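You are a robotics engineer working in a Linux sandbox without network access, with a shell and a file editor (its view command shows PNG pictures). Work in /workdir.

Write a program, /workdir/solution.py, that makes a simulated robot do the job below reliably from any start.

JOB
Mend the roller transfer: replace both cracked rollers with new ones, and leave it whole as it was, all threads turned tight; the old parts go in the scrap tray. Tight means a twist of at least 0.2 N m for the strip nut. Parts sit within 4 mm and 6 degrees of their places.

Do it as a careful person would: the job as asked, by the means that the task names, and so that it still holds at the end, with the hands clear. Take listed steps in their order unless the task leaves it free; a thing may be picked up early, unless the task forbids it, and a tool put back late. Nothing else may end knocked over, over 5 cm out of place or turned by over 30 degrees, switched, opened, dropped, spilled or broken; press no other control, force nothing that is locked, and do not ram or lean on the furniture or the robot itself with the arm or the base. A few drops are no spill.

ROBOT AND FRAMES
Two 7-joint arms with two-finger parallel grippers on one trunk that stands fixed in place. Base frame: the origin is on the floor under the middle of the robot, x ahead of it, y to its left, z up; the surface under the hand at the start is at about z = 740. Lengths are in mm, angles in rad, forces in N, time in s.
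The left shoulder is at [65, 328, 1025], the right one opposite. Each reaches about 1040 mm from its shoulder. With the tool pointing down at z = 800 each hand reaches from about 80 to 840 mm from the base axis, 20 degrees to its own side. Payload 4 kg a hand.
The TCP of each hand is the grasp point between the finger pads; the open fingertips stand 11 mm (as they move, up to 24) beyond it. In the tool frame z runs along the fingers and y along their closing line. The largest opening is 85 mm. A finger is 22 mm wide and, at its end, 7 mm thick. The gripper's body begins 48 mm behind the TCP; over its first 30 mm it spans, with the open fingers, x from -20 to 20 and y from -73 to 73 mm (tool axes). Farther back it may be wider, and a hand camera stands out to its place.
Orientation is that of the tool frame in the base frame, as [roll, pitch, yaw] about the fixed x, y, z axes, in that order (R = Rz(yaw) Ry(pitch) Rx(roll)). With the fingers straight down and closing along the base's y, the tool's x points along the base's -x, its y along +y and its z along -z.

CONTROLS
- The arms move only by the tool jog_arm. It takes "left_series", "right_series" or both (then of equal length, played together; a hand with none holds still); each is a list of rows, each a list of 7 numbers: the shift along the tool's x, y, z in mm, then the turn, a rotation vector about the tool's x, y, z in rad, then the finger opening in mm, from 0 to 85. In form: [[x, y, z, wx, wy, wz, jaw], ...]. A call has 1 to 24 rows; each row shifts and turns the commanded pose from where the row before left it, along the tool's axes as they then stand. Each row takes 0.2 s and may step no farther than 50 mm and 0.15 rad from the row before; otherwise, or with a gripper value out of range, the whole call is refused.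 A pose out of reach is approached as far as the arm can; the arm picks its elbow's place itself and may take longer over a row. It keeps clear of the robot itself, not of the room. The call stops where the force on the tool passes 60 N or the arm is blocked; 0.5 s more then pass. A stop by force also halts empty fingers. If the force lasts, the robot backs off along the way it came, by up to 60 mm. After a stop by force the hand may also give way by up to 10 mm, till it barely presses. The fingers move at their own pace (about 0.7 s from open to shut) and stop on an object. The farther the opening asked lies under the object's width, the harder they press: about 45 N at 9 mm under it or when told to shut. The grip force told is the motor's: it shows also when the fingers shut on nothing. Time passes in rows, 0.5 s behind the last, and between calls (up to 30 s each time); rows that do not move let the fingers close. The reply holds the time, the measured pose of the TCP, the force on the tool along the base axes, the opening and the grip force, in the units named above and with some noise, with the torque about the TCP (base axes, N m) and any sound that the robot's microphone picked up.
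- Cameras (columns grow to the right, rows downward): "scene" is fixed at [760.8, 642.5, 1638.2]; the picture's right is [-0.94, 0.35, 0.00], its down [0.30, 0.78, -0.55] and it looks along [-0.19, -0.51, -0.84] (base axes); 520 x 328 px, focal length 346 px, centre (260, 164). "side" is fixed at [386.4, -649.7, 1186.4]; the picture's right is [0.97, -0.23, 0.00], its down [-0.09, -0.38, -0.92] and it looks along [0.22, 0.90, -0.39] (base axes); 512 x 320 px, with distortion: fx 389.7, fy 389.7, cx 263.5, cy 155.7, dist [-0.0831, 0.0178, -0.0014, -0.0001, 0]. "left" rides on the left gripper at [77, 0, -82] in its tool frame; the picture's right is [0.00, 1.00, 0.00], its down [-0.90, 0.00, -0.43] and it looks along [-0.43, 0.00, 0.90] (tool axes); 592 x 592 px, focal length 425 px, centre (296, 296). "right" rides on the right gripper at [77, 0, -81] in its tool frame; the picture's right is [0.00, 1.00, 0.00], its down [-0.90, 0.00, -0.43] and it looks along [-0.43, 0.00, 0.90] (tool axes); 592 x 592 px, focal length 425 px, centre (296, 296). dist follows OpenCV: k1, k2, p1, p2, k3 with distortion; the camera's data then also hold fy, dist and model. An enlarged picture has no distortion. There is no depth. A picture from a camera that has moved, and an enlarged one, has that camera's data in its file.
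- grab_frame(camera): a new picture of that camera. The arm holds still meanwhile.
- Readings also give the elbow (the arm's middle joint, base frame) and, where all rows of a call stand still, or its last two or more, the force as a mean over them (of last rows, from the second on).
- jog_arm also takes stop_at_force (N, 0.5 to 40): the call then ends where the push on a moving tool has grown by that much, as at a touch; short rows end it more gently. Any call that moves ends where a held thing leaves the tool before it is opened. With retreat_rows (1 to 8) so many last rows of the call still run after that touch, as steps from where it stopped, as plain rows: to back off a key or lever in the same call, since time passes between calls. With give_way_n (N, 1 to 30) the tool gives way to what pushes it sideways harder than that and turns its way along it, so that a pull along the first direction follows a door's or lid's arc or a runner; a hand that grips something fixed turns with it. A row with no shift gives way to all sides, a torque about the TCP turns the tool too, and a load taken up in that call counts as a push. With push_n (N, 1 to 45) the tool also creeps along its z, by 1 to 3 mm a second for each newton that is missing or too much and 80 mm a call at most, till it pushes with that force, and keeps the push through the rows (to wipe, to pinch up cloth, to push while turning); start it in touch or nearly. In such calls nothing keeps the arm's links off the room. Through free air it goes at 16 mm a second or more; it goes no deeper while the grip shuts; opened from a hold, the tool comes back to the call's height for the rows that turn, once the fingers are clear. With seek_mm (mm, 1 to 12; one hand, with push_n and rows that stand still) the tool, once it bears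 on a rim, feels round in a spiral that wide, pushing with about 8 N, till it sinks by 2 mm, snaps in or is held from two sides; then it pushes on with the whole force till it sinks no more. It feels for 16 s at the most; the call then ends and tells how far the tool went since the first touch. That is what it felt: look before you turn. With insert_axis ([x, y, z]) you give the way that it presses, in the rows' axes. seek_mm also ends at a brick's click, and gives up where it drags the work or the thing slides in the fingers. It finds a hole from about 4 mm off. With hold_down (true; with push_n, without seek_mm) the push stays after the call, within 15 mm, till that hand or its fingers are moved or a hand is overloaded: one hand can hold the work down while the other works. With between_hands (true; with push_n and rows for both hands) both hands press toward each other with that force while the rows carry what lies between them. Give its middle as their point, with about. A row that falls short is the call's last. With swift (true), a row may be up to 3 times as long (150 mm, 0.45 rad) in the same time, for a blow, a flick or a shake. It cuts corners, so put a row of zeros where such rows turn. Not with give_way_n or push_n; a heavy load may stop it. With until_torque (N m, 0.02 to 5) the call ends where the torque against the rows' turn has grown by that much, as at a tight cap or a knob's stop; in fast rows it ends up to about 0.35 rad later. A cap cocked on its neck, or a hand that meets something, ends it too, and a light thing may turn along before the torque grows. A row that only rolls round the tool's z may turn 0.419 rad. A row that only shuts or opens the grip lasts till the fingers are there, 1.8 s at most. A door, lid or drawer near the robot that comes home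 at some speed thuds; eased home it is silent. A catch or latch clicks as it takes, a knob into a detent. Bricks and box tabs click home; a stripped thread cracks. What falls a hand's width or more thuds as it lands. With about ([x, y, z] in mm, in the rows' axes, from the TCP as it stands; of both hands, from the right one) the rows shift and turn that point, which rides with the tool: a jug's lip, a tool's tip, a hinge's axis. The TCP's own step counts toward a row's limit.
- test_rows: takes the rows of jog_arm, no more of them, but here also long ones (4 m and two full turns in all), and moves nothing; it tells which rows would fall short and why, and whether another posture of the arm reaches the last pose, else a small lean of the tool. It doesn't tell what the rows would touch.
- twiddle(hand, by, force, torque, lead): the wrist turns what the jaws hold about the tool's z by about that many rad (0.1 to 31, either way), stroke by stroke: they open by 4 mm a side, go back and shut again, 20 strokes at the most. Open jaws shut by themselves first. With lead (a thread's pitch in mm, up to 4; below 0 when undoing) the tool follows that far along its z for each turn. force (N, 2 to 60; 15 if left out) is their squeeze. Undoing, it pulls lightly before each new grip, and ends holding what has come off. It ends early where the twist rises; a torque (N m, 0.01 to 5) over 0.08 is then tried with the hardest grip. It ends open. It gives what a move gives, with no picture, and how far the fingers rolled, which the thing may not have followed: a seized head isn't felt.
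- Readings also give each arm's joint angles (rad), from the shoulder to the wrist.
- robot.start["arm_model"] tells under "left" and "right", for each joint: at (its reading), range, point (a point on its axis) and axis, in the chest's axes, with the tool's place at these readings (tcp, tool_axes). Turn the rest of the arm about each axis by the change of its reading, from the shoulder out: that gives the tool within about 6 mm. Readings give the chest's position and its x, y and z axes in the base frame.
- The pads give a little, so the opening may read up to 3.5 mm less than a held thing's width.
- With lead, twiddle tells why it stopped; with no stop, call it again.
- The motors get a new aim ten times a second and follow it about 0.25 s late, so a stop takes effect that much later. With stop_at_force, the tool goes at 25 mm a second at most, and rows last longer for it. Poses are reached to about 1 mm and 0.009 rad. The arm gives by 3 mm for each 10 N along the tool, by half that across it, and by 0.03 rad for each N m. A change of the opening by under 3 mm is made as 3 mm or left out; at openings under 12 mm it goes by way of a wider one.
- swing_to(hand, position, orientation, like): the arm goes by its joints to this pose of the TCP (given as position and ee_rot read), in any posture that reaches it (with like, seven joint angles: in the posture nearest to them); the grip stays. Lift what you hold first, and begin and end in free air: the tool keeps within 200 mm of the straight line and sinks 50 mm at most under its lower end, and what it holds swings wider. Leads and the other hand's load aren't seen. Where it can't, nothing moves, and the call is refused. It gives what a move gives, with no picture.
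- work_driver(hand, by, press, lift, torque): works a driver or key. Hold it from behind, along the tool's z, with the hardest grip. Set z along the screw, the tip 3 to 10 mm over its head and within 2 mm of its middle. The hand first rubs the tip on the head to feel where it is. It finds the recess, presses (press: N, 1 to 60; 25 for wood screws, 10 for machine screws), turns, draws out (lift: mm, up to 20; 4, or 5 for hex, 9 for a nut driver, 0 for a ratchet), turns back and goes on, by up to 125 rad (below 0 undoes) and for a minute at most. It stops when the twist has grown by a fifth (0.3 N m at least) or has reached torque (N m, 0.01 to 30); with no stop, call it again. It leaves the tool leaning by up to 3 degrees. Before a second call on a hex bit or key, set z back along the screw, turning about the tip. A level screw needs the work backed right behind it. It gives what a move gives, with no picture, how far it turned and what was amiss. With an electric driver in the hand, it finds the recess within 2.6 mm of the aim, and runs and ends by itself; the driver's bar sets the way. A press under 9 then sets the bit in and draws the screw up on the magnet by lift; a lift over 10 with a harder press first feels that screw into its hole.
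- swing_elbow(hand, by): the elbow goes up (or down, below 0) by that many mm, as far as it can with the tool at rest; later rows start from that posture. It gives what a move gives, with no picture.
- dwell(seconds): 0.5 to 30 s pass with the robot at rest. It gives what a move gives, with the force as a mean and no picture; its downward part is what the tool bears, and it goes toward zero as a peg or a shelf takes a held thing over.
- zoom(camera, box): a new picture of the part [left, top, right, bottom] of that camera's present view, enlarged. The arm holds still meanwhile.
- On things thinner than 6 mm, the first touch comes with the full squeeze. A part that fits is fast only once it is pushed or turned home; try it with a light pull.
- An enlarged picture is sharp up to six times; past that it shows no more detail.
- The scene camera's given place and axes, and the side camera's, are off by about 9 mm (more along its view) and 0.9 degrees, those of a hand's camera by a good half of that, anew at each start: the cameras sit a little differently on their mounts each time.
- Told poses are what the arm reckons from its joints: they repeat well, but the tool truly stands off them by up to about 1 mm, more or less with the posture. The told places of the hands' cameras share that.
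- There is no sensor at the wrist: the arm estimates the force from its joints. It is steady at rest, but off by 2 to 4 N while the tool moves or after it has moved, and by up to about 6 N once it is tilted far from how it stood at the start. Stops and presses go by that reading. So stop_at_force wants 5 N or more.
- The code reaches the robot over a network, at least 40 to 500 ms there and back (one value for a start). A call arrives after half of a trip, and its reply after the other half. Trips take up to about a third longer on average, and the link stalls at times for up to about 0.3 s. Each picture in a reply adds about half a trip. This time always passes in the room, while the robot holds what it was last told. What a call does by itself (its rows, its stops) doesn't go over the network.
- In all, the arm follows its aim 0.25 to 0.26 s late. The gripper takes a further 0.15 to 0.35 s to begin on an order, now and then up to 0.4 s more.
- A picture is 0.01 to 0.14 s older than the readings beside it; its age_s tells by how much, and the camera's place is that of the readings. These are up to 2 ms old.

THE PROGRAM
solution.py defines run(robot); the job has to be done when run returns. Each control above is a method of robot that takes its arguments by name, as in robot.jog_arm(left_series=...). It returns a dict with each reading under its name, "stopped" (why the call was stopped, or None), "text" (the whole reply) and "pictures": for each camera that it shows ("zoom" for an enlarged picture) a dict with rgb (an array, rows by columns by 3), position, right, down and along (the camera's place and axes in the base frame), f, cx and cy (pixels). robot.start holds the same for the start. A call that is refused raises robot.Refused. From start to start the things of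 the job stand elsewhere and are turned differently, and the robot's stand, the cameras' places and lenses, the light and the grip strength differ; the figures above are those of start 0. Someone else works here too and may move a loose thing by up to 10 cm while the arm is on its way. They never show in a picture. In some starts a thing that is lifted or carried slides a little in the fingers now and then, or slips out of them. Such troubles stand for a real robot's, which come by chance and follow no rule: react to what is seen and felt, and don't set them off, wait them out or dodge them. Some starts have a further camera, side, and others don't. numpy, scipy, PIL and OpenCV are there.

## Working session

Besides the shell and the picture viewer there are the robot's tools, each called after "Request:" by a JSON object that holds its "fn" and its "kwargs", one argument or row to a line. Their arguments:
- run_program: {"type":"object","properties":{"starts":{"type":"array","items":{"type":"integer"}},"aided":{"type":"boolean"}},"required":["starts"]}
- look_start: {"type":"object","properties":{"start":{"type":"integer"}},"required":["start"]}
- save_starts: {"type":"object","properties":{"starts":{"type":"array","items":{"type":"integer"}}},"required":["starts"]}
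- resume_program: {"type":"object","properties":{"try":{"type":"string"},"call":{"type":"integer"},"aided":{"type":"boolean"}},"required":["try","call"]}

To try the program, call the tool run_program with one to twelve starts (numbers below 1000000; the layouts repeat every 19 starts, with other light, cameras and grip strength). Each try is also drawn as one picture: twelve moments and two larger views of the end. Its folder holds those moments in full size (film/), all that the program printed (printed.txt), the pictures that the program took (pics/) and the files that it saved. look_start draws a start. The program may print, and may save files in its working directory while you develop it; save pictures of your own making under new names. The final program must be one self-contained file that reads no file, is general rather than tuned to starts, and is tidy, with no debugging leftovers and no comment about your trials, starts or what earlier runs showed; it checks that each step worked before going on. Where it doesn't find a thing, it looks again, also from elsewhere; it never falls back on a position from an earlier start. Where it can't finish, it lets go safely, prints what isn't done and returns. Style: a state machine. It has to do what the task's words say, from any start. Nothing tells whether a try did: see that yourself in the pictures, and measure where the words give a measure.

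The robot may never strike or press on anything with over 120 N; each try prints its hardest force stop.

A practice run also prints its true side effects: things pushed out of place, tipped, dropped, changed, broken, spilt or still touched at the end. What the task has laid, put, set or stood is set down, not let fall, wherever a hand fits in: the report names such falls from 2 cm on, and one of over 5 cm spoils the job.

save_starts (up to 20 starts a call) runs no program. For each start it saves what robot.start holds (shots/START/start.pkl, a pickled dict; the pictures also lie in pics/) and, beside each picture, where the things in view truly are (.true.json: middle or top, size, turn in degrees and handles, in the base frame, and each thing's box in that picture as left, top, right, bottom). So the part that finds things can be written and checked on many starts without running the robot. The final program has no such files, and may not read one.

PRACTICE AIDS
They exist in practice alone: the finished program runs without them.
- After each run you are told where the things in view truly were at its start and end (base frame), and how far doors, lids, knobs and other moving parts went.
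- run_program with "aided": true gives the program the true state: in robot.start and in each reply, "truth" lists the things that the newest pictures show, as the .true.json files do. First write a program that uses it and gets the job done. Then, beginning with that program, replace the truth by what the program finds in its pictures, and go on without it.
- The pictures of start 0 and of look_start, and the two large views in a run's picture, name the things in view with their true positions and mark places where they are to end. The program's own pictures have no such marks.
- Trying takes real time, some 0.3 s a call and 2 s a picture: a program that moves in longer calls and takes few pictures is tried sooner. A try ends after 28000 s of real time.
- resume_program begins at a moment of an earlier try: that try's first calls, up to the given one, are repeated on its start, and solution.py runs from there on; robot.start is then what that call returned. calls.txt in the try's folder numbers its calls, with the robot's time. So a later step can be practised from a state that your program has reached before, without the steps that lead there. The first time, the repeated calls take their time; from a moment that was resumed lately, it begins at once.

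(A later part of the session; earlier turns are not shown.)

```bash
cd /workdir; cat src/e_arm.py
```

```text
# ---------------------------------------------------------------- an arm

class Arm:
    """One arm with its camera. The readings are shared by both arms."""

    def __init__(self, robot, side, readings):
        self.robot, self.side, self.readings = robot, side, readings
        base = robot.start['arm_model'][side]['point'][0]
        self.shoulder = np.array(robot.start['chest position']) + [base[0], base[1], 0]
        self.aim, self.jaw = self.pose, OPEN
        self.at_home = False
        self.part, self.hold = None, None   # what it holds, and that part's pose in the tool's axes
        self.transfer = None                # the transfer's pose as this arm measures it
        self.mount, self.gain = CAMERA_MOUNT, np.ones(3, np.float32)
        self.camera_offset = told_camera(robot.start['pictures'][side]).p - self.pose.at(CAMERA_MOUNT.p)

    # --- readings

    def read(self, name):
        return self.readings[f'{self.side}_{name}']

    @property
    def pose(self):
        return Pose(self.read('position'), Rotation.from_euler('xyz', self.read('ee_rot')).as_matrix())

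    def grips(self, kind):
        return abs(self.read('width') - kind.width) < 4

    # --- reach

    def heading(self, point):
        return float(np.arctan2(point[1] - self.shoulder[1], point[0] - self.shoulder[0]))

    def reaches(self, tool):
        """Whether the arm gets there with its elbow up and its wrist bent downward."""
        way = tool.at([0, 0, -WRIST_LENGTH]) - self.shoulder
        span = np.linalg.norm(way)
        if not LEAST_SPAN < span < MOST_SPAN:
            return False
        across = unit(np.cross(UP, way))
        droop = np.arccos((span ** 2 + FOREARM ** 2 - UPPER_ARM ** 2) / (2 * span * FOREARM))
        forearm, fingers = rot(across * droop) @ unit(way), tool.R[:, 2]
        return np.cross(forearm, fingers) @ across > 0.25 and forearm @ fingers > -0.37

    def within_reach(self, tool):
        """The pose, shifted toward or away from the shoulder as far as it takes to reach it."""
        way = (tool.at([0, 0, -WRIST_LENGTH]) - self.shoulder) * [1, 1, 0]
        poses = [tool.moved(t * (500 * unit(way) - way)) for t in np.linspace(0, 1, 60)]
        return next(filter(self.reaches, poses), poses[-1])

    @property
    def wrist_flipped(self):
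        joints = self.read('joint angles')
        return abs(joints[4]) > 2 or joints[5] < 0

    def facing(self, pose):
        """Of the two ways round to take a long part, the one with the camera away from the shoulder."""
        return pose if np.cos(pose.yaw - self.heading(pose.p)) >= 0 else pose.turned(np.pi)

    def lean_for(self, kind, poses, least=0.):
        """The least lean with which the hand holds a part at all these poses; None if there is none."""
        for lean in np.arange(least, 0.66, 0.05):
            if all(self.reaches(pose @ grasp(kind, lean)) for pose in poses):
                return float(lean)
        return None

    # --- motion

    def call(self, control, **arguments):
        reply = getattr(self.robot, control)(**arguments)
        self.readings.update(reply)
        return reply

    def swing_home(self):
        """Goes aside, into the posture that leaves the wrist most room to turn."""
        outward = 0.4 * np.sign(self.shoulder[1])
        home = Pose(self.shoulder + rot(UP * outward) @ [320, 0, 20], tool_axes(outward, 0))
        if not self.at_home:
            self.call('swing_to', hand=self.side, position=home.p.tolist(), like=HOME_JOINTS,
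                      orientation=Rotation.from_matrix(home.R).as_euler('xyz').tolist())
            self.aim, self.at_home = self.pose, True

    def play(self, steps, **options):
        """Runs steps of (pose, opening); tells whether they were stopped."""
        self.at_home = False
        for first in range(0, len(steps), 24):
            rows = []
            for pose, self.jaw in steps[first:first + 24]:
                twist = self.aim.twist_to(pose)
                twist = np.r_[twist[:3].round(1), twist[3:].round(3)]
                rows.append([*twist.tolist(), float(self.jaw)])
                self.aim = self.aim.nudged(twist)
            stopped = self.call('jog_arm', **{f'{self.side}_series': rows}, **options)['stopped']
            if stopped:
                self.aim = self.pose
            if self.part and not self.grips(self.part.kind):
                part = self.forget()
                raise Trouble(f'the {part} has slipped out of the fingers')
            if stopped:
                return True
        return False

    def line(self, start, goal, step=45., turn=0.14):
        """Poses along a straight line; the wrist turns the way round that keeps it in its range."""
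        yaws = [self.heading(end.p) + wrap(tool_yaw(end.R) - self.heading(end.p)) for end in (start, goal)]
        tilts = [rot(-UP * yaw) @ end.R for yaw, end in zip(yaws, (start, goal))]
        tilting = rotvec(tilts[1] @ tilts[0].T)
        count = int(max(np.linalg.norm(goal.p - start.p) / step,
                        np.hypot(yaws[1] - yaws[0], np.linalg.norm(tilting)) / turn)) + 1
        return [Pose(start.p + t * (goal.p - start.p),
                     rot(UP * (yaws[0] + t * (yaws[1] - yaws[0]))) @ rot(t * tilting) @ tilts[0])
                for t in np.arange(1, count + 1) / count]

    def move(self, *goals, jaw=None, step=45.):
        """Goes through free air, with a pause at each corner."""
        poses = []
        for goal in goals:
            poses += poses[-1:] + self.line(poses[-1] if poses else self.aim, goal, step)
        stopped = self.play([(pose, self.jaw if jaw is None else jaw) for pose in poses])
        if stopped or np.linalg.norm(self.pose.p - self.aim.p) > 8:
            self.aim = self.pose
            raise Trouble(f'the {self.side} hand did not get where it was sent')

    def travel(self, goal, clear, jaw=None):
        """Goes to a pose, crossing with the TCP no lower than clear."""
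        corners = [end.at_height(clear) for end in (self.aim, goal) if end.p[2] < clear - 1]
        self.move(*corners, goal, jaw=jaw)

    def settle(self, goal):
        """Closes in on a pose more finely than one move does."""
        self.move(goal)
        for _ in range(4):
            miss = self.pose.twist_to(goal)
            if np.linalg.norm(miss[:2]) < 0.3 and np.linalg.norm(miss[3:]) < 0.004:
                break
            self.move(self.aim.nudged(0.7 * miss))
        self.aim = self.pose

    def feel(self, rise, force=7.):
        """Goes straight down (or up) slowly; tells whether it met something."""
        goal = self.aim.raised(rise)
        for _ in range(3):
            before = self.pose.p[2]
            steps = [(pose, self.jaw) for pose in self.line(self.aim, goal, 3.)]
            if not self.play(steps, stop_at_force=force):
                return False
            if abs(self.pose.p[2] - before) < 1 or abs(self.pose.p[2] - goal.p[2]) < 6:
                break
        return True

    def spin(self, start, about, angle, step):
        """Poses that follow a nut on its thread."""
        count = int(abs(angle) / step) + 1
        return [start.turned(angle * t, about).raised(THREAD_LEAD * angle * t / (2 * np.pi))
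                for t in np.arange(1, count + 1) / count]

    # --- the grip

    def set_jaw(self, opening):
        self.play([(self.aim, opening)])

    def forget(self):
        """Notes where the held part is as the hand parts with it."""
        part, self.part = self.part, None
        pose = self.pose @ self.hold
        part.pose = level(pose.p, pose.yaw)
        return part

    def tool_for(self, pose):
        """The tool's pose that puts the held part at this one."""
        return pose @ self.hold.inverse()

    # --- pictures

    def view_of(self, picture):
        tool = told_camera(picture).moved(-self.camera_offset) @ CAMERA_MOUNT.inverse()
        return View(picture, tool, self.mount, self.read('width'), self.gain)

    def look(self):
        return self.view_of(self.robot.grab_frame(camera=self.side)['pictures'][self.side])

    def zoom(self, view, point, radius):
        """An enlarged picture of what lies round a point of the present view."""
        size = view.rgb.shape[0]
        half = int(np.clip(radius * view.f / view.camera.local(point)[2], size / 12, size / 3))
        u, v = np.clip(view.project(point), half, size - half).astype(int).tolist()
        reply = self.robot.zoom(camera=self.side, box=[u - half, v - half, u + half, v + half])
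        return self.view_of(reply['pictures']['zoom'])

    def viewpoint(self, point, distance, yaw, lean):
        """A pose that shows a point over the fingers, a little above the picture's middle."""
        axes = tool_axes(yaw, lean)
        return self.within_reach(Pose(point - axes @ self.mount.at(distance * unit(np.array([0, -0.15, 1]))), axes))

    def measure_hold(self):
        """Sees how the held part sits in the fingers; tells whether it could."""
        kind, view = self.part.kind, self.look()
        expected = view.tool @ self.hold
        shifts = [(x, 0, z, 0, pitch, 0) for pitch in (0, 0.15, -0.15) for x in (0, 4, -4, 9, -9) for z in (0, -4)]
        guesses = [expected.nudged(shift) for shift in shifts]
        if kind is NUT:
            guesses = [pose.turned(yaw) for pose in guesses for yaw in (0, 0.26)]
        sigma = [5, 0.7, 3, 1e-4, 0.1, 0.2 if kind is NUT else 0.01]
        found = best_fit([view], guesses, kind.model, kind.colour, sigma, good=0.85)
        if found.support < 0.5:
            return False
        if kind in (NUT, STRIP):
            view = self.zoom(view, found.pose.at([0 if kind is NUT else 14, 0, 3]), 24)
            sigma = [2, 0.7, 2, 1e-4, 0.05, 0.1] if kind is NUT else [2, 0.7, 2, 1e-4, 1e-3, 1e-3]
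            closer = fit([view], found.pose, kind.model, kind.colour, sigma, (10, 6, 3, 2, 2))
            found = closer if closer.support > 0.5 else found
        if kind is NUT:
            found = Fit(found.pose.nudged([0, 0, 0, 0, 0, -expected.twist_to(found.pose)[5]]), found.support)
        self.hold = view.tool.inverse() @ found.pose
        return True
```

```bash
cd /workdir; cat src/f_job.py
```

```text
# ---------------------------------------------------------------- the job

class Job:
    """The state machine. Each state does one step and returns the state that follows."""

    TRIES = 6
    CARRY_Z = 88.    # over the table: the middle of a carried part
    CLEAR_Z = 125.   # over the table: the TCP of an empty hand on its way

    def __init__(self, robot):
        self.robot = robot
        readings = dict(robot.start)
        self.arms = [Arm(robot, side, readings) for side in ('left', 'right')]
        self.arm = None
        self.table, self.transfer, self.tray = TABLE_GUESS, None, None
        self.front = None   # a plan of the table in front of the transfer
        sides = (-STRIP_X, STRIP_X)
        self.nuts = [Part(NUT, level([x, 0, NUT_Z]), 'seated') for x in sides]
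        self.strips = [Part(STRIP, level([x, 0, STRIP_Z], np.pi / 2), 'seated') for x in sides]
        self.old_rollers, self.new_rollers = [], []

    @property
    def parts(self):
        return self.nuts + self.strips + self.old_rollers + self.new_rollers

    def run(self):
        state, failures = self.go_home, 0
        while state:
            try:
                state, failures = state(), 0
            except (Trouble, self.robot.Refused) as trouble:
                failures += 1
                print(f'{state.__name__}: {trouble}')
                self.let_go()
                if failures >= self.TRIES:
                    state = None
        self.finish()

    # --- states

    def go_home(self):
        for arm in self.arms:
            arm.swing_home()
        return self.find_the_transfer

    def find_the_transfer(self):
        self.transfer = self.search_for(np.array([600., 0., 0.]), spot_transfer, measure_transfer)
        if self.transfer is None:
            raise Trouble('the transfer is not to be seen')
        return self.calibrate

    def calibrate(self):
        """Calibrates each hand's camera on the transfer, and sees which rollers are cracked."""
        for arm in [self.arm] + [other for other in self.arms if other is not self.arm]:
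            if arm.transfer is None:
                view = self.calibrate_camera(self.use(arm))
                seats = [level([0, y, ROLLER_Z]) for y in SLOTS_Y]
                cracked = [seat for seat in seats if slot_colour(view, arm.transfer @ seat) == 'brown']
                if len(cracked) == 2:
                    self.old_rollers = [Part(OLD_ROLLER, seat, 'seated') for seat in cracked]
                    self.new_rollers = [Part(NEW_ROLLER, seat, 'loose') for seat in cracked]
        if not self.old_rollers:
            self.arm.transfer = None
            raise Trouble('it is not plain which two rollers are cracked')
        return self.take_stock

    def take_stock(self):
        """Finds the new rollers and the tray before anything is taken apart."""
        for part in self.new_rollers:
            if part.pose is None:
                self.locate(part)
        self.locate_tray()
        return self.take_off_nut

    def take_off_nut(self):
        return self.take_off_nut if self.take_off(self.nuts, self.unscrew) else self.take_off_strip

    def take_off_strip(self):
        return self.take_off_strip if self.take_off(self.strips, self.lift_strip) else self.scrap_roller

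    def take_off(self, parts, loosen):
        """Takes the next of these parts off the transfer and lays it on the table; False if none is left."""
        part = next((part for part in parts if part.state in ('seated', 'loose')), None)
        if part is None:
            return False
        arm = self.arm_for(self.transfer.at(part.seat.p))
        self.survey_front(arm)
        if part.state == 'seated' or self.on_seat(part, self.locate(part, arm)):
            loosen(self.use(arm), part)
        elif not self.clear_of_transfer(part):
            self.pick_up(part, self.arm)
        if self.arm.part:
            self.park(self.arm)
        part.state = 'parked'
        return True

    def scrap_roller(self):
        part = next((part for part in self.old_rollers if part.state != 'done'), None)
        if part is None:
            return self.fit_roller
        lane = self.free_lane(self.locate_tray())
        arm = self.use(self.arm_for(self.tray.p))
        if part.state == 'seated':
            pose = arm.facing(arm.transfer @ part.seat)
            self.take(arm, part, pose, self.lean(arm, part.kind, [pose, arm.facing(lane)]))
        else:
            self.locate(part, arm)
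            self.pick_up(part, arm, lane)
        for _ in range(3):
            self.carry(arm, arm.facing(lane).at_height(self.table + self.CARRY_Z))
            seen = measure_tray(arm.look(), self.tray, least=0.45)
            if seen and spacing(seen.p, self.tray.p) < 6:
                self.set_down(arm, arm.facing(lane), slack=30)
                part.state = 'done'
                return self.scrap_roller
            lane = self.free_lane(self.locate_tray(arm))
        raise Trouble('the scrap tray does not stay where it was seen')

    def fit_roller(self):
        part = next((part for part in self.new_rollers if part.state != 'done'), None)
        if part is None:
            return self.fit_strip
        if not self.on_seat(part, self.locate(part)):
            arm = self.arm
            seat = arm.facing(arm.transfer @ part.seat)
            self.pick_up(part, arm, seat)
            self.insert(arm, seat, 24, [(0, 0, 0), (1.5, 0, 0), (-1.5, 0, 0), (0, 2, 0), (0, -2, 0)])
            self.release(arm)
            self.check_seated(arm, part)
        part.state = 'done'
        return self.fit_roller

    def fit_strip(self):
        part = next((part for part in self.strips[::-1] if part.state != 'done'), None)
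        if part is None:
            return self.fit_nut
        arm = self.arm_for(self.transfer.at(part.seat.p))
        if not self.on_seat(part, self.locate(part, arm)):
            seat = arm.facing(self.seat_of(arm, part))
            self.pick_up(part, arm, seat, least_lean=0.3)
            self.insert(arm, seat, 29, search_pattern(0.012))
            self.release(arm)
            self.check_seated(arm, part)
        part.state = 'done'
        return self.fit_strip

    def fit_nut(self):
        part = next((part for part in self.nuts[::-1] if part.state != 'done'), None)
        if part is None:
            return self.inspect
        arm = self.arm_for(self.transfer.at(part.seat.p))
        seat = self.seat_of(arm, part)
        lean, stroke = self.plan_strokes(arm, seat)
        start = level(seat.p + UP * THREAD_LEAD * THREAD_TURNS, arm.heading(seat.p) + stroke / 2)
        if self.on_seat(part, self.locate(part, arm)):
            self.reach_round(self.use(arm), NUT, start.at_height(part.pose.p[2]) @ grasp(NUT, lean))
        else:
            self.pick_up(part, arm, start, least_lean=lean)
            self.insert(arm, start, 11, search_pattern(0))
            arm.forget()
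        self.screw_on(arm, part.pose.p, stroke)
        if not self.sits(arm, part):
            self.unscrew(arm, part)
            raise Trouble(f'the {part} got tight before it was down')
        part.state = 'done'
        return self.fit_nut

    def inspect(self):
        return None

    # --- the hands

    def arm_for(self, point):
        return min(self.arms, key=lambda arm: spacing(arm.shoulder, point))

    def use(self, arm):
        """Clears the other arm out of this one's way."""
        if self.arm not in (None, arm):
            self.send_home(self.arm)
        self.arm = arm
        return arm

    def send_home(self, arm):
        if arm.aim.p[2] < self.table + 200:
            arm.travel(arm.within_reach(arm.aim.at_height(self.table + 200)), self.table + self.CLEAR_Z)
        arm.swing_home()

    def lean(self, arm, kind, poses, least=0.):
        carried = [pose.at_height(max(pose.p[2], self.table + self.CARRY_Z)) for pose in poses]
        lean = arm.lean_for(kind, poses + carried, least)
        if lean is None:
            raise Trouble(f'the {arm.side} hand does not reach far enough with the {kind.name}')
        return lean

    def let_go(self):
        """After trouble: lays down what is held, and lifts the hand clear."""
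        arm = self.arm
        for _ in range(3 if arm else 0):
            try:
                if arm.part:
                    self.park(arm)
                elif arm.pose.p[2] < self.table + self.CLEAR_Z - 5:
                    arm.set_jaw(min(max(arm.read('width'), arm.jaw, 20) + 10, OPEN))
                    arm.feel(self.table + self.CLEAR_Z - arm.pose.p[2], 15)
                if arm.wrist_flipped:
                    self.send_home(arm)
                return
            except (Trouble, self.robot.Refused) as trouble:
                print(f'letting go: {trouble}')

    def finish(self):
        try:
            self.use(None)
        except (Trouble, self.robot.Refused) as trouble:
            print(f'clearing the hands: {trouble}')
        undone = [str(part) for part in self.parts if part.state != 'done']
        print('Not done: ' + ', '.join(undone) if undone else 'The transfer is mended.')

    # --- looking

    def calibrate_camera(self, arm):
        """Looks at the transfer from several sides; returns the view from straight above."""
        middle = self.transfer.at([0, 0, STRIP_Z])
        views = []
        for turn, lean, distance in ((0, 0.45, 310), (1.3, 0.7, 270), (1.3, 0, 260), (0, 0, 250),
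                                     (-1.3, 0, 260), (-1.3, 0.7, 270), (0, 0.45, 220)):
            pose = arm.viewpoint(middle, distance, arm.heading(middle) + turn, lean)
            arm.travel(pose, self.table + self.CLEAR_Z, jaw=OPEN)
            views.append(arm.look())
        sigma = [10, 10, 12, 1e-4, 1e-4, 0.05]
        rough = fit(views[:1], self.transfer, transfer_model, 'green', sigma, (24, 16, 8, 4, 2))
        found, mount = fit_mount(views, rough.pose, CAMERA_MOUNT)
        if found.support < 0.8:
            raise Trouble(f'the views of the {arm.side} camera do not agree')
        arm.mount, arm.transfer = mount, found.pose
        self.transfer, self.table = found.pose, found.pose.p[2]
        tops = self.transfer.at([[[x, y, ROLLER_Z + 13] for x in range(-40, 41, 5)] for y in SLOTS_Y])
        colours = np.median(views[0].colours(tops), 1)
        gain = 200 / np.median(colours[np.argsort(colours[:, 2])[3:]], 0)
        arm.gain = arm.gain * gain
        views[0].rgb *= gain
        return views[0]

    def overview(self, point, arm=None):
        """A view down on a point of the table, from high up."""
        arm = self.use(arm or self.arm_for(point))
        pose = arm.viewpoint(np.array([point[0], point[1], self.table]), 380, 0, 0.3)
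        arm.travel(pose, self.table + self.CLEAR_Z, jaw=None if arm.part else OPEN)
        return arm.look()

    def search(self, near, find, arm=None):
        """Looks the table over, beginning at a point, until find(view, point) gives something."""
        middle = near if self.transfer is None else self.transfer.p
        grid = [(middle[0] + x, middle[1] + y) for x in (20, -170) for y in (-480, -240, 0, 240, 480)]
        first = (np.clip(near[0], middle[0] - 170, middle[0] + 60), near[1])
        for x, y in [first] + sorted(grid, key=lambda point: spacing(point, near)):
            point = np.array([x, y, self.table])
            found = find(self.overview(point, arm), point)
            if found is not None:
                return found
        return None

    def search_for(self, near, spot_it, measure_it, arm=None):
        """Searches for a big thing, and measures it once it is in the middle of the view."""
        def find(view, point):
            for _ in range(3):
                rough = next(iter(spot_it(view, point)), None)
                if rough is None:
                    break
                if spacing(rough.p, point) < 50:
                    return measure_it(view, rough)
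                point = rough.p
                view = self.overview(point, arm)
            return None

        return self.search(near, find, arm)

    def beside_transfer(self, arm):
        """The table beyond the transfer's end, on an arm's side."""
        return self.transfer.p + [0, 300 * np.sign(arm.shoulder[1]), 0]

    def locate_tray(self, arm=None):
        """Finds the tray; returns a plan of it."""
        def measure(view, rough):
            pose = measure_tray(view, rough)
            return pose and Plan(view, pose.raised(TRAY_FLOOR + OLD_ROLLER.rest), 110)

        near = self.tray.p if self.tray else self.beside_transfer(self.arms[0])
        plan = self.search_for(near, spot_tray, measure, arm)
        if plan is None:
            raise Trouble('the scrap tray is not to be seen')
        self.tray = plan.origin.at_height(self.table)
        return plan

    def free_lane(self, plan):
        """Where in the tray an old roller has most room."""
        local, red = plan.origin.local(plan.points), plan.mask('red')
        lanes = [red[(abs(local[..., 0]) < 60) & (abs(local[..., 1] - y) < 28)].mean() for y in (-24, 24)]
        return plan.origin @ level([0, 24 if lanes[1] > lanes[0] else -24, 0])

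    def survey_front(self, arm):
        middle = self.transfer.at([-170, 0, 0])
        self.front = Plan(self.overview(middle, arm), level(middle, self.transfer.yaw), 300)

    def free_place(self, arm):
        """Where the held part can lie in front of the transfer, with room for the fingers."""
        part, side = arm.part, np.sign(arm.part.seat.p[0])
        if part.kind is NUT:
            wanted, box = level([-125, -45 * side, NUT.rest]), (0, 0, 24, 34)
        else:
            wanted = level([-190 + 20 * side, 0, part.kind.rest], np.pi / 2)
            box = (0, 0, 152 if part.kind is STRIP else 82, 27)
        wanted = arm.facing(arm.transfer @ wanted)
        taken = self.front.seen & ~self.front.mask('wood')
        taken = cv2.morphologyEx(taken.astype(np.uint8), cv2.MORPH_OPEN, np.ones((3, 3)))
        cost = (np.linalg.norm((self.front.points - wanted.p)[..., :2], axis=-1)
                + 2e4 * self.front.share(taken, [box], wanted.yaw)
                + 300 * (1 - self.front.share(self.front.seen, [box], wanted.yaw)))
        for cell in np.argsort(cost, None)[:4000:5]:
            place = level(self.front.points.reshape(-1, 3)[cell], wanted.yaw).at_height(wanted.p[2])
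            if arm.reaches(arm.tool_for(place)):
                return place
        return wanted

    def is_taken(self, part, pose):
        """Whether what lies at a pose is known to be another part."""
        others = [other.pose for other in self.parts if other is not part and other.kind is part.kind and other.pose]
        if part.kind is NEW_ROLLER:
            others += [self.transfer @ level([0, y, ROLLER_Z]) for y in SLOTS_Y if y != part.seat.p[1]]
        return any(np.linalg.norm(other.p - pose.p) < 12 for other in others)

    def candidates(self, view, part, near, radius):
        """Fits of what may be the part, the good ones first and among them the nearest."""
        fits = [measure_lying(view, part.kind, rough, self.table)
                for rough in spot(view, part.kind, self.table, near, radius)]
        return sorted((found for found in fits if not self.is_taken(part, found.pose)),
                      key=lambda found: (-min(found.support, 0.7), spacing(found.pose.p, near)))

    def look_closely(self, part, guess, arm=None):
        """Measures a part from just over where it is thought to lie; None if it is not there."""
        kind = part.kind
        for _ in range(3):
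            arm = self.use(arm if arm and spacing(arm.shoulder, guess.p) < 800 else self.arm_for(guess.p))
            guess = level(guess.p, self.transfer.yaw) if kind is NUT else arm.facing(level(guess.p, guess.yaw))
            hover = arm.within_reach((guess @ grasp(kind, 0.3)).raised(125))
            arm.travel(hover, self.table + self.CLEAR_Z, jaw=OPEN)
            view = arm.look()
            found = measure_lying(view, kind, guess, self.table)
            if found.support < 0.75 or self.is_taken(part, found.pose):
                found = next(iter(self.candidates(view, part, guess.p, 200)), Fit(guess, 0.))
            if found.support < 0.6:
                return None
            off, guess = spacing(found.pose.p, guess.p), found.pose
            if off < 20:
                break
        if kind is NUT:
            found = measure_lying(arm.zoom(view, guess.p, 24), kind, guess, self.table)
        return found.pose if found.support > 0.6 else None

    def locate(self, part, arm=None):
        """Finds a loose part: where it was last, or else anywhere on the table."""
        def find(view, point):
            for rough, _ in self.candidates(view, part, point, 320)[:2]:
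                pose = self.look_closely(part, rough)
                if pose:
                    return pose
            return None

        pose = part.pose
        if pose and pose.p[2] > self.table + NUT_Z + 15:
            pose = pose.at_height(self.table + part.kind.rest)
        pose = pose and self.look_closely(part, pose, arm)
        pose = pose or self.search(part.pose.p if part.pose else self.beside_transfer(self.arms[1]), find)
        if pose is None:
            raise Trouble(f'the {part} is not to be seen')
        part.pose = pose
        return pose

    def seat_of(self, arm, part):
        seat = arm.transfer @ part.seat
        return seat if part.felt_seat is None else seat.moved((part.felt_seat - seat.p) * [1, 1, 0])

    def note_seat(self, arm, part, tool):
        """Keeps where the held part was while it still sat on its stud."""
        felt = (tool @ arm.hold).p
        if spacing(felt, arm.transfer.at(part.seat.p)) < 3:
            part.felt_seat = felt

    def on_seat(self, part, pose, play=None):
        """Whether a pose is that of a part in its place, or of a nut anywhere on its stud."""
        off = (self.arm.transfer @ part.seat).local(pose.p)
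        if part.kind is NUT:
            return np.hypot(*off[:2]) < 3 and -5 < off[2] < (play or 17)
        askew = np.linalg.norm(np.cross(pose.R[:, 0], (self.arm.transfer @ part.seat).R[:, 0]))
        return np.hypot(*off[:2]) < 3 and abs(off[2]) < 4.5 and askew < 0.04

    def clear_of_transfer(self, part):
        return (abs(self.transfer.local(part.pose.p)[:2]) > [105, 205]).any() and part.pose.p[2] < self.table + 20

    def sits(self, arm, part):
        """Looks whether a part is down in its place."""
        part.pose = arm.transfer @ part.seat
        pose = self.look_closely(part, part.pose, arm)
        return pose is not None and self.on_seat(part, pose, play=4)

    def check_seated(self, arm, part):
        if not self.sits(arm, part):
            raise Trouble(f'the {part} does not sit in its place')

    # --- handling

    def reach_round(self, arm, kind, tool):
        """Brings the open fingers down round a part and shuts them."""
        arm.travel(tool.raised(28), self.table + self.CLEAR_Z, jaw=kind.opening)
        if arm.feel(-28) and arm.pose.p[2] > tool.p[2] + 3:
            raise Trouble(f'the fingers met something on their way to the {kind.name}')
        arm.set_jaw(0)
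        if not arm.grips(kind):
            raise Trouble(f'the fingers did not get hold of the {kind.name}')

    def take(self, arm, part, pose, lean):
        """Grips a part and lifts it free; returns where the tool gripped it."""
        grip = grasp(part.kind, lean)
        self.reach_round(arm, part.kind, pose @ grip)
        gripped = arm.pose
        arm.part, arm.hold, part.state = part, grip.inverse(), 'loose'
        if arm.feel(29, 25):
            arm.forget()
            raise Trouble(f'the {part} does not come free')
        return gripped

    def pick_up(self, part, arm, target=None, least_lean=0.):
        """Takes a part that has just been found, in a grip that will also do at the target."""
        self.use(arm)
        pose = level(part.pose.p, self.transfer.yaw if part.kind is NUT else part.pose.yaw)
        pose = arm.facing(pose)
        target = pose if target is None else target if part.kind is NUT else arm.facing(target)
        self.take(arm, part, pose, self.lean(arm, part.kind, [pose, target], least_lean))

    def carry(self, arm, pose):
        arm.travel(arm.tool_for(pose), arm.tool_for(pose.at_height(self.table + self.CARRY_Z)).p[2])

    def lower(self, arm, pose):
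        """Lowers the held part till it touches; returns how far over a pose it stays."""
        arm.feel(pose.p[2] - 4 - (arm.pose @ arm.hold).p[2])
        return (arm.pose @ arm.hold).p[2] - pose.p[2]

    def release(self, arm):
        part = arm.forget()
        arm.set_jaw(part.kind.opening)
        arm.move(arm.aim.raised(30))

    def set_down(self, arm, pose, slack=7.):
        self.carry(arm, pose.raised(slack + 16))
        arm.measure_hold()
        arm.move(arm.tool_for(pose.raised(slack + 12)))
        if self.lower(arm, pose) > slack:
            arm.move(arm.aim.raised(20))
            raise Trouble(f'something is in the way under the {arm.part}')
        self.release(arm)

    def park(self, arm):
        """Lays the held part on the table in front of the transfer."""
        self.set_down(arm, self.free_place(arm))

    def insert(self, arm, seat, above, offsets):
        """Lowers the held part into its seat; where it meets something, tries a little aside."""
        self.carry(arm, seat.raised(above + 4))
        for x, y, yaw in offsets:
            arm.measure_hold()
            arm.settle(arm.tool_for(seat.nudged([x, y, above, 0, 0, yaw])))
            if self.lower(arm, seat) < 4.2:
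                return
            arm.move(arm.tool_for(seat.raised(above + 4)), step=10)
        raise Trouble(f'the {arm.part} does not go into its place')

    def lift_strip(self, arm, part):
        pose = arm.facing(arm.transfer @ part.seat)
        gripped = self.take(arm, part, pose, self.lean(arm, STRIP, [pose], 0.3))
        if arm.measure_hold():
            self.note_seat(arm, part, gripped)

    # --- the nuts

    def plan_strokes(self, arm, seat):
        """The lean and the widest stroke with which an arm can turn a nut."""
        for lean, stroke in ((0, 1.5), (0.15, 0.75), (0.3, 0.75), (0.3, 0.5), (0.45, 0.5), (0.6, 0.25)):
            ends = [level(seat.p + UP * 20, arm.heading(seat.p) + side * stroke * np.pi / 2) for side in (-1, 0, 1)]
            if all(arm.reaches(end @ grasp(NUT, lean)) for end in ends):
                return lean, stroke * np.pi
        raise Trouble('a nut is out of reach')

    def turn_back(self, arm, start, about, angle):
        """Opens at start, turns the empty fingers round the nut and shuts them again."""
        poses = [pose.at_height(start.p[2]) for pose in arm.spin(start, about, angle, 0.44)]
        arm.play([(start, 0), (start, NUT.opening)] + [(pose, NUT.opening) for pose in poses]
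                 + [(poses[-1], NUT.opening), (poses[-1], 0)], swift=True)
        if not arm.grips(NUT):
            raise Trouble('the fingers have lost the nut')

    def unscrew(self, arm, part):
        seat = arm.transfer @ part.seat
        lean, stroke = self.plan_strokes(arm, seat)
        grip = grasp(NUT, lean)
        height = seat.p[2] if part.state == 'seated' else part.pose.p[2]
        self.reach_round(arm, NUT, level(seat.p, arm.heading(seat.p) - stroke / 2).at_height(height) @ grip)
        part.pose, part.state = seat, 'loose'
        for _ in range(int((THREAD_TURNS + 3) * 2 * np.pi / stroke)):
            poses = arm.spin(arm.aim, seat.p, stroke, 0.44)
            end = poses[-1]
            if arm.play([(pose, 0) for pose in poses + [end, end.raised(4.5)]], swift=True):
                raise Trouble(f'the {part} does not turn')
            if arm.pose.p[2] > end.p[2] + 3:
                arm.move(end)
                on_stud = arm.pose
                arm.part, arm.hold = part, grip.inverse()
                if not arm.feel(14, 12):
                    if arm.measure_hold():
                        self.note_seat(arm, part, on_stud)
                    return
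                arm.part = None
            self.turn_back(arm, end, seat.p, -stroke)
        raise Trouble(f'the {part} does not come off')

    def screw_on(self, arm, about, stroke):
        """Turns the gripped nut, which sits on its stud, until it is tight."""
        first, turned = tool_yaw(arm.aim.R), 0.
        while turned < (THREAD_TURNS + 3) * 2 * np.pi:
            push = 1.5 if turned < 2.5 * np.pi else 0.
            poses = arm.spin(arm.aim.raised(-push), about, -stroke, 0.145)
            stopped = arm.play([(pose, 0) for pose in poses], until_torque=0.3)
            angle = (first - tool_yaw(arm.aim.R) + 0.5) % (2 * np.pi) - 0.5
            turned += angle
            self.turn_back(arm, arm.aim.raised(push), about, angle)
            if stopped and self.tighten(arm, about):
                arm.set_jaw(NUT.opening)
                arm.move(arm.aim.raised(30))
                return
            angle = wrap(first - tool_yaw(arm.aim.R))
            if abs(angle) > 0.1:
                self.turn_back(arm, arm.aim, about, angle)
        raise Trouble('the nut does not get tight')

    def tighten(self, arm, about):
        """Turns the nut on in small steps; tells whether the twist has shown it to be tight."""
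        twists = []
        for _ in range(22):
            arm.play([(pose, 0) for pose in arm.spin(arm.aim, about, -0.05, 0.1)])
            twists.append(arm.read('moment')[2])
            if min(twists[-2:]) > 0.48 and len(twists) > 1:
                return True
        return np.median(twists[-5:]) > 0.4


def search_pattern(yaw):
    """Offsets (x, y, yaw) to try round a stud, the nearest first."""
    offsets = [(0, 0, 0)] + [(0, 0, turn * yaw) for turn in (1, -1, 2, -2) if yaw]
    for radius, count in ((1.5, 6), (3., 10)):
        offsets += [(radius * np.cos(a), radius * np.sin(a), 0) for a in np.arange(count) * 2 * np.pi / count]
    return offsets


def run(robot):
    Job(robot).run()
```

```bash
cd /workdir; cat build.sh dev/debug.py dev/off.py; ls runs | tail -30
```

```text
#!/bin/bash
# build.sh [debug [extra.py]]
cd /workdir
cat src/a_base.py src/b_view.py src/c_fit.py src/d_parts.py src/e_arm.py src/f_job.py > /tmp/sol.py
if [ "$1" = debug ]; then cat dev/debug.py >> /tmp/sol.py; fi
if [ -n "$2" ]; then cat "$2" >> /tmp/sol.py; fi
python3 -m py_compile /tmp/sol.py && cp /tmp/sol.py solution.py && wc -l solution.py
python3 -m pyflakes solution.py 2>/dev/null


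# ================= DEBUG LAYER (development only)
import pickle, time, traceback, os
np.set_printoptions(precision=2, suppress=True, linewidth=200)
import builtins
def print(*a):
    t = ' '.join(str(x) for x in a)
    with open('log.txt', 'a') as f: f.write(t + '\n')
    if not t.startswith((' ', 'STATE')): builtins.print(t)
DBG = dict(n=0, calls=0, truth=None, tag='')
def _tw(p): return np.r_[p.p, np.degrees(rotvec(p.R))]
class Tap:
    def __init__(s, robot): s._r = robot; s.start = robot.start; s.Refused = robot.Refused
    def __getattr__(s, name):
        f = getattr(s._r, name)
        def g(**k):
            DBG['calls'] += 1
            try: r = f(**k)
            except s.Refused as e: print('   REFUSED', name, e); raise
            if r.get('truth') is not None and name in ('grab_frame', 'zoom'): DBG['truth'] = r['truth']
            if 'time' in r: DBG['t'] = r['time']
            if name in ('jog_arm', 'swing_to'):
                h = k.get('hand') or ('left' if 'left_series' in k else 'right')
                base = ('time', 'left_', 'right_', 'chest', 'left j', 'right j')
                x = [l for l in r['text'].split('\n') if l and not l.startswith(base)]
                opts = {a: b for a, b in k.items() if not a.endswith('series') and a not in ('position', 'orientation', 'like', 'hand')}
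                print(f"      #{DBG['calls']} t{r['time']:.0f} {h[0]} {name[:5]} n{len(k.get(h+'_series', []))} {opts or ''} p{r[h+'_position']} F{r[h+'_ft_force']} M{r[h+'_moment']} w{r[h+'_width']}/{r[h+'_finger_force']}", 'q', ' '.join('%.1f' % a for a in r[h+'_joint angles']), str(x)[:150] if x else '')
            return r
        return g
def _wrap(cls, name, after=None, before=None):
    f = getattr(cls, name)
    def g(s, *a, **k):
        if before: before(s, *a, **k)
        r = f(s, *a, **k)
        if after: after(s, r, *a, **k)
        return r
    g.__name__ = name
    setattr(cls, name, g)
TRUE_NAME = {'nut': 'strip nut', 'strip': 'guide strip', 'new roller': 'white roller', 'cracked roller': 'cracked roller'}
def _true(kind, p):
    c = [t for t in DBG['truth'] or [] if t['name'] == TRUE_NAME.get(kind, kind) and 'centre' in t]
    if not c: return ''
    t = min(c, key=lambda t: np.linalg.norm(np.array(t['centre']) - p))
    return f"err {p - t['centre']} yaw {t['yaw']} tilt {t['tilt']}"
def _saved(arm, view, picture):
    DBG['n'] += 1; n = 'v%03d' % DBG['n']
    pickle.dump(dict(picture={k: v for k, v in picture.items() if k != 'rgb'}, png=cv2.imencode('.png', picture['rgb'][..., ::-1])[1].tobytes(), tool=(view.tool.p, view.tool.R), mount=(arm.mount.p, arm.mount.R), width=view.width, gain=arm.gain, truth=DBG['truth'], tag=DBG['tag'], side=arm.side,
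                     hold=arm.part and (arm.hold.p, arm.hold.R), transfer=arm.transfer and (arm.transfer.p, arm.transfer.R)), open(n + '.pkl', 'wb'))
    print(f"    {n} #{DBG['calls']} {arm.side[0]} {DBG['tag']} f{view.f:.0f} at {view.tool.p}")
_wrap(Arm, 'view_of', _saved)
_wrap(Arm, 'measure_hold', lambda s, r: print('    HOLD', s.part, r, s.hold.p, 'pitch %.2f yaw %.2f' % (np.degrees(np.arcsin((s.pose @ s.hold).R[2, 0])), np.degrees(np.arcsin(s.hold.R[1, 0]))), _true(s.part.kind.name, (s.pose @ s.hold).p)), lambda s: DBG.update(tag='hold ' + s.part.kind.name))
_wrap(Arm, 'settle', lambda s, r, goal: print('    SETTLED', s.pose.twist_to(goal) * [1, 1, 1, 57.3, 57.3, 57.3]))
_wrap(Job, 'calibrate_camera', lambda s, r, arm: print('    CAL', arm.side, _tw(arm.transfer), CAMERA_MOUNT.twist_to(arm.mount) * [1, 1, 1, 57.3, 57.3, 57.3], arm.gain), lambda s, arm: DBG.update(tag='cal'))
_wrap(Job, 'look_closely', lambda s, r, part, *a, **k: print('    SEEN', part, r and _tw(r), r and _true(part.kind.name, r.p)), lambda s, part, *a, **k: DBG.update(tag='close ' + part.kind.name))
_wrap(Job, 'overview', None, lambda s, *a, **k: DBG.update(tag='overview'))
_wrap(Job, 'locate_tray', lambda s, r, *a: print('    TRAY', _tw(s.tray), _true('scrap tray', s.tray.p + UP * 20)))
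_wrap(Job, 'lower', lambda s, r, arm, pose: print('    LOWERED', arm.part, round(r, 1)))
_wrap(Job, 'note_seat', lambda s, r, arm, part, tool: print('    SEAT', part, (tool @ arm.hold).p - arm.transfer.at(part.seat.p)))
_wrap(Job, 'plan_strokes', lambda s, r, *a: print('    STROKES', r))
_wrap(Job, 'free_place', lambda s, r, arm: print('    PLACE', s.transfer.local(r.p)))
_wrap(Job, 'tighten', lambda s, r, arm, *a: print('    TIGHT', r, arm.read('moment')[2]))
_fit0 = best_fit
def best_fit(*a, **k):
    r = _fit0(*a, **k); print('      fit', a[2].__name__, _tw(r.pose), round(r.support, 2)); return r
def _state(name):
    def before(s):
        print(f"STATE {name} #{DBG['calls']} t{DBG.get('t', 0):.0f} wall {time.time() - DBG['t0']:.0f}")
    _wrap(Job, name, None, before)
for _n in [n for n in 'go_home find_the_transfer calibrate take_stock take_off_nut take_off_strip scrap_roller fit_roller fit_strip fit_nut inspect let_go finish'.split() if hasattr(Job, n)]: _state(_n)
def run(robot):
    DBG['t0'] = time.time()
    try: Job(Tap(robot)).run()
    except Exception: print(traceback.format_exc())
# offline helpers
import pickle, glob, sys, time, os
for f in ('a_base','b_view','c_fit','d_parts','e_arm','f_job'): exec(open(f'/workdir/src/{f}.py').read())
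np.set_printoptions(precision=2, suppress=True, linewidth=200)
def load(run,n):
    d=pickle.load(open(f'/workdir/runs/{run}/v{n:03d}.pkl' if isinstance(n,int) else n,'rb'))
    p=dict(d['picture']); p['rgb']=cv2.imdecode(np.frombuffer(d['png'],np.uint8),1)[...,::-1]
    v=View(p,Pose(*d['tool']),Pose(*d['mount']),d['width'],d['gain']); v.d=d; v.raw=p['rgb']; v.name=f'{run} {n if isinstance(n,int) else n[-8:-4]}'
    v.transfer=d['transfer'] and Pose(*d['transfer']); return v
def views(pattern,tag):
    for f in sorted(glob.glob(f'/workdir/runs/{pattern}/v*.pkl')):
        if pickle.load(open(f,'rb'))['tag'].startswith(tag): yield load(f.split('/')[-2],f)
def true(v,name,near):
    c=[t for t in v.d['truth'] or [] if t['name']==name and 'centre' in t]
    return min(c,key=lambda t:np.linalg.norm(np.array(t['centre'])-near)) if c else None
def draw(v,items=(),size=480):
    scale=size/v.rgb.shape[0]
    im=(255*(v.rgb.clip(0,255)/255)**.75).astype(np.uint8)[...,::-1]; im=cv2.resize(im,(size,size),interpolation=cv2.INTER_CUBIC)
    for pose,model in items:
        e=placed(pose,model(pose.local(v.camera.p)))[:,0]
        for u,s in zip(v.project(e),v.sees(e)):
            if abs(u).max()<5000: cv2.circle(im,tuple(int(round(c)) for c in (u*scale-.5)*16),16,(0,0,255) if s else (255,0,0),-1,cv2.LINE_AA,4)
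    return label(im,v.name+' '+v.d['tag'])
def sheet(ims,cols,name='/workdir/v/t.png'):
    ims=list(ims)
    while len(ims)%cols: ims.append(np.zeros_like(ims[0]))
    cv2.imwrite(name,np.vstack([np.hstack(ims[i:i+cols]) for i in range(0,len(ims),cols)]))
def label(im,t,y=16):
    im=im.copy(); cv2.putText(im,t,(4,y),0,0.5,(0,255,255),1); return im
def tw(p): return np.r_[p.p,np.degrees(rotvec(p.R))]
if __name__=='__main__' and len(sys.argv)>3 and sys.argv[0].endswith('off.py'):
    sheet([draw(load(a.split(':')[0],int(n)),size=int(sys.argv[2])) for a in sys.argv[3:] for n in a.split(':')[1].split(',')],int(sys.argv[1]))
002_start0
003_start0
004_start0
005_start0
006_start3
007_start3
008_start3
009_start2
009_start4
009_start9
010_start4
011_start0
011_start3
011_start9
012_start0
012_start1
012_start10
012_start11
012_start12
012_start13
012_start2
012_start5
012_start6
012_start7
012_start8
012_start9
```

```bash
cd /workdir; ls runs/012_start9 | head -80; grep -n -v '^      #' runs/012_start9/printed.txt | head -0; ls runs/012_start9/film; cat dev/track.py; cat dev/screw.py
```

```text
calls.txt
film
film.png
log.txt
pics
printed.txt
solution.py
v001.pkl
v002.pkl
v003.pkl
v004.pkl
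v005.pkl
v006.pkl
v007.pkl
v008.pkl
v009.pkl
v010.pkl
v011.pkl
v012.pkl
v013.pkl
v014.pkl
v015.pkl
v016.pkl
v017.pkl
v018.pkl
v019.pkl
v020.pkl
v021.pkl
v022.pkl
v023.pkl
v024.pkl
v025.pkl
v026.pkl
v027.pkl
v028.pkl
v029.pkl
v030.pkl
v031.pkl
v032.pkl
v033.pkl
v034.pkl
v035.pkl
v036.pkl
v037.pkl
v038.pkl
v039.pkl
v040.pkl
v041.pkl
v042.pkl
v043.pkl
v044.pkl
v045.pkl
v046.pkl
v047.pkl
v048.pkl
v049.pkl
v050.pkl
v051.pkl
v052.pkl
v053.pkl
v054.pkl
v055.pkl
v056.pkl
v057.pkl
v058.pkl
v059.pkl
v060.pkl
v061.pkl
v062.pkl
v063.pkl
v064.pkl
v065.pkl
v066.pkl
v067.pkl
v068.pkl
v069.pkl
v070.pkl
v071.pkl
v072.pkl
v073.pkl
00_0s.png
01_34s.png
02_72s.png
03_96s.png
04_123s.png
05_188s.png
06_241s.png
07_349s.png
08_434s.png
09_537s.png
10_737s.png
11_778s.png
import pickle,glob,sys,numpy as np
# prints every change of place of the things in the truth lists
for run in sys.argv[1:]:
    seen={}
    for f in sorted(glob.glob(f'/workdir/runs/{run}/v*.pkl')):
        d=pickle.load(open(f,'rb'))
        for t in d['truth'] or []:
            if 'centre' not in t: continue
            L=seen.setdefault(t['name'],[]); c=np.array(t['centre'])
            if all(np.linalg.norm(c-x)>4 for x in L):
                L.append(c)
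                if int(f[-7:-4])>22 and not d['tag'].startswith('hold'): print(run,f[-8:-4],d['tag'],'|',t['name'],t['centre'],t['yaw'],t['tilt'])
import re,sys
# condensed view of the screw-on phase
L=open(f'/workdir/runs/{sys.argv[1]}/log.txt').read().split('\n')
i0=[i for i,l in enumerate(L) if l.startswith('STATE fit_nut')]
seq=[];
def flush():
    global seq
    if seq: print('     steps Mz',' '.join('%d'%round(100*x[0]) for x in seq),'| w',seq[0][1],seq[-1][1],'F',seq[-1][2],'p',seq[-1][3]); seq=[]
for l in L[i0[0]:]:
    m=re.search(r'#(\d+) t(\d+) (\w) jog_a n(\d+) (.*?) ?p(\[.*?\]) F(\[.*?\]) M(\[.*?\]) w([\d.]+)/([\d.]+) q ([-\d. ]+)(.*)',l)
    if m:
        n=int(m[4]); M=eval(m[8])
        if n==1 and not m[5]: seq.append((M[2],m[9],m[7],m[6])); continue
        flush()
        if 'until' in m[5]: print('#'+m[1],'turn',m[6],'F',m[7],'M',m[8],'w',m[9],'q7',m[11].split()[-1],m[12][:34])
    elif l.startswith('STATE') or 'TIGHT' in l or 'SEEN' in l or 'LOWERED' in l or 'STROKES' in l or 'HOLD' in l or not l.startswith(' '): flush(); print(l[:150])
```

View /workdir/start0/pics/000_right.png

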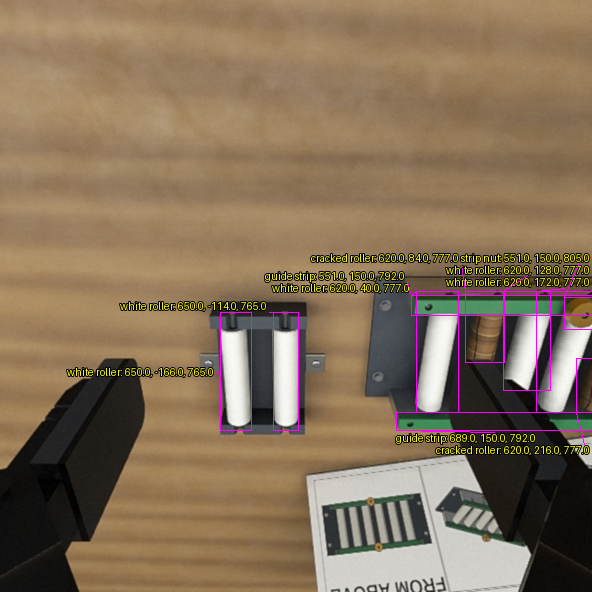

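```bash
cd /workdir; grep -v '^      #' runs/012_start9/log.txt | sed -n 30,75p | cut -c1-200; python3 dev/off.py 3 560 012_start9:29,30,31
```

```text
      fit roller_model [ 604.13 -181.99  768.13    0.11   -0.45   29.92] 0.21
      fit roller_model [603.88 -91.52 761.63  -0.39  -1.57 -26.59] 0.2
      fit roller_model [568.47  40.4  777.49  -0.02  -0.77   0.12] 1.0
    v019 #42 r close new roller f425 at [ 595.77 -167.24  909.47]
      fit roller_model [ 600.62 -166.81  767.74    0.     -0.88    0.55] 0.95
    SEEN new roller (x +0, y +66) [ 600.62 -166.81  767.74    0.     -0.88    0.55] err [ 0.62 -0.81  2.74] yaw -90.0 tilt 11
    v020 #44 r overview f425 at [ 522.68 -155.38 1025.51]
      fit roller_model [ 576.23 -131.9   773.14  -10.28   17.94   66.02] 0.3
      fit roller_model [ 599.94 -166.14  767.38    0.     -0.02    0.52] 0.99
      fit roller_model [ 599.44 -113.39  767.23    0.      0.03    0.52] 0.99
      fit roller_model [ 601.74 -182.61  777.96   -1.41    4.94   26.39] 0.28
      fit roller_model [ 624.72 -128.05  755.51   -7.8   -14.36  -62.21] 0.28
      fit roller_model [608.28 -93.08 741.17   0.4    0.96 -22.41] 0.27
      fit roller_model [557.71 -11.26 756.81  -0.     5.09   2.33] 0.47
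      fit roller_model [568.17  40.46 777.49  -0.01  -0.29   0.35] 1.0
    v021 #46 r close new roller f425 at [ 595.9  -114.97  910.11]
      fit roller_model [ 600.12 -113.94  766.78    0.     -0.78    0.53] 0.97
    SEEN new roller (x +0, y -66) [ 600.12 -113.94  766.78    0.     -0.78    0.53] err [ 0.12 -0.94  1.78] yaw -90.0 tilt 11
    v022 #50 l overview f425 at [ 514.98  451.   1015.61]
    TRAY [569.25 470.37 740.54   0.     0.    19.39] err [-0.75  0.37  0.54] yaw -71.0 tilt 0
STATE take_off_nut #50 t103 wall 247
    v023 #52 l overview f425 at [ 344.45  150.27 1016.83]
    STROKES (0, 4.71238898038469)
    v024 #73 l hold nut f425 at [499.11 149.74 845.71]
      fit nut_model [499.61 148.45 826.33  -0.07   0.33 106.08] 0.99
    v025 #74 l hold nut f1572 at [499.11 149.86 845.59]
    HOLD nut (x -69, y +0) True [-1.17 -0.   19.18] pitch 0.17 yaw 0.00 err [-0.31  0.89  1.72] yaw -90.0 tilt 1
    SEAT nut (x -69, y +0) [ 0.32 -0.14  7.55]
    PLACE [-126.     46.      6.92]
    v026 #76 l hold nut f425 at [443.71 194.33 790.08]
      fit nut_model [442.16 194.34 770.39  -0.08  -0.47  -6.78] 0.97
    v027 #77 l hold nut f1572 at [443.81 194.14 790.28]
    HOLD nut (x -69, y +0) True [-1.27 -0.05 19.36] pitch 0.27 yaw -0.02 err [-0.01  0.61  0.44] yaw 158.0 tilt 0
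    LOWERED nut (x -69, y +0) 0.6
STATE take_off_nut #81 t214 wall 494
    v028 #83 l overview f425 at [ 346.21  150.95 1016.4 ]
    STROKES (0, 4.71238898038469)
    v029 #106 l hold nut f425 at [638.49 149.37 845.63]
      fit nut_model [638.57 149.03 826.17  -0.19   0.36 111.18] 0.98
    v030 #107 l hold nut f1572 at [638.48 149.49 845.42]
    HOLD nut (x +69, y +0) True [ 0.   -0.03 19.03] pitch -0.17 yaw 0.01 err [-0.09  0.16  0.57] yaw -174.0 tilt 0
    SEAT nut (x +69, y +0) [ 0.15 -0.25  7.3 ]
    PLACE [-126.    -44.      6.92]
take_off_nut: the nut (x +69, y +0) has slipped out of the fingers
STATE let_go #108 t343 wall 781
STATE take_off_nut #110 t346 wall 787
```

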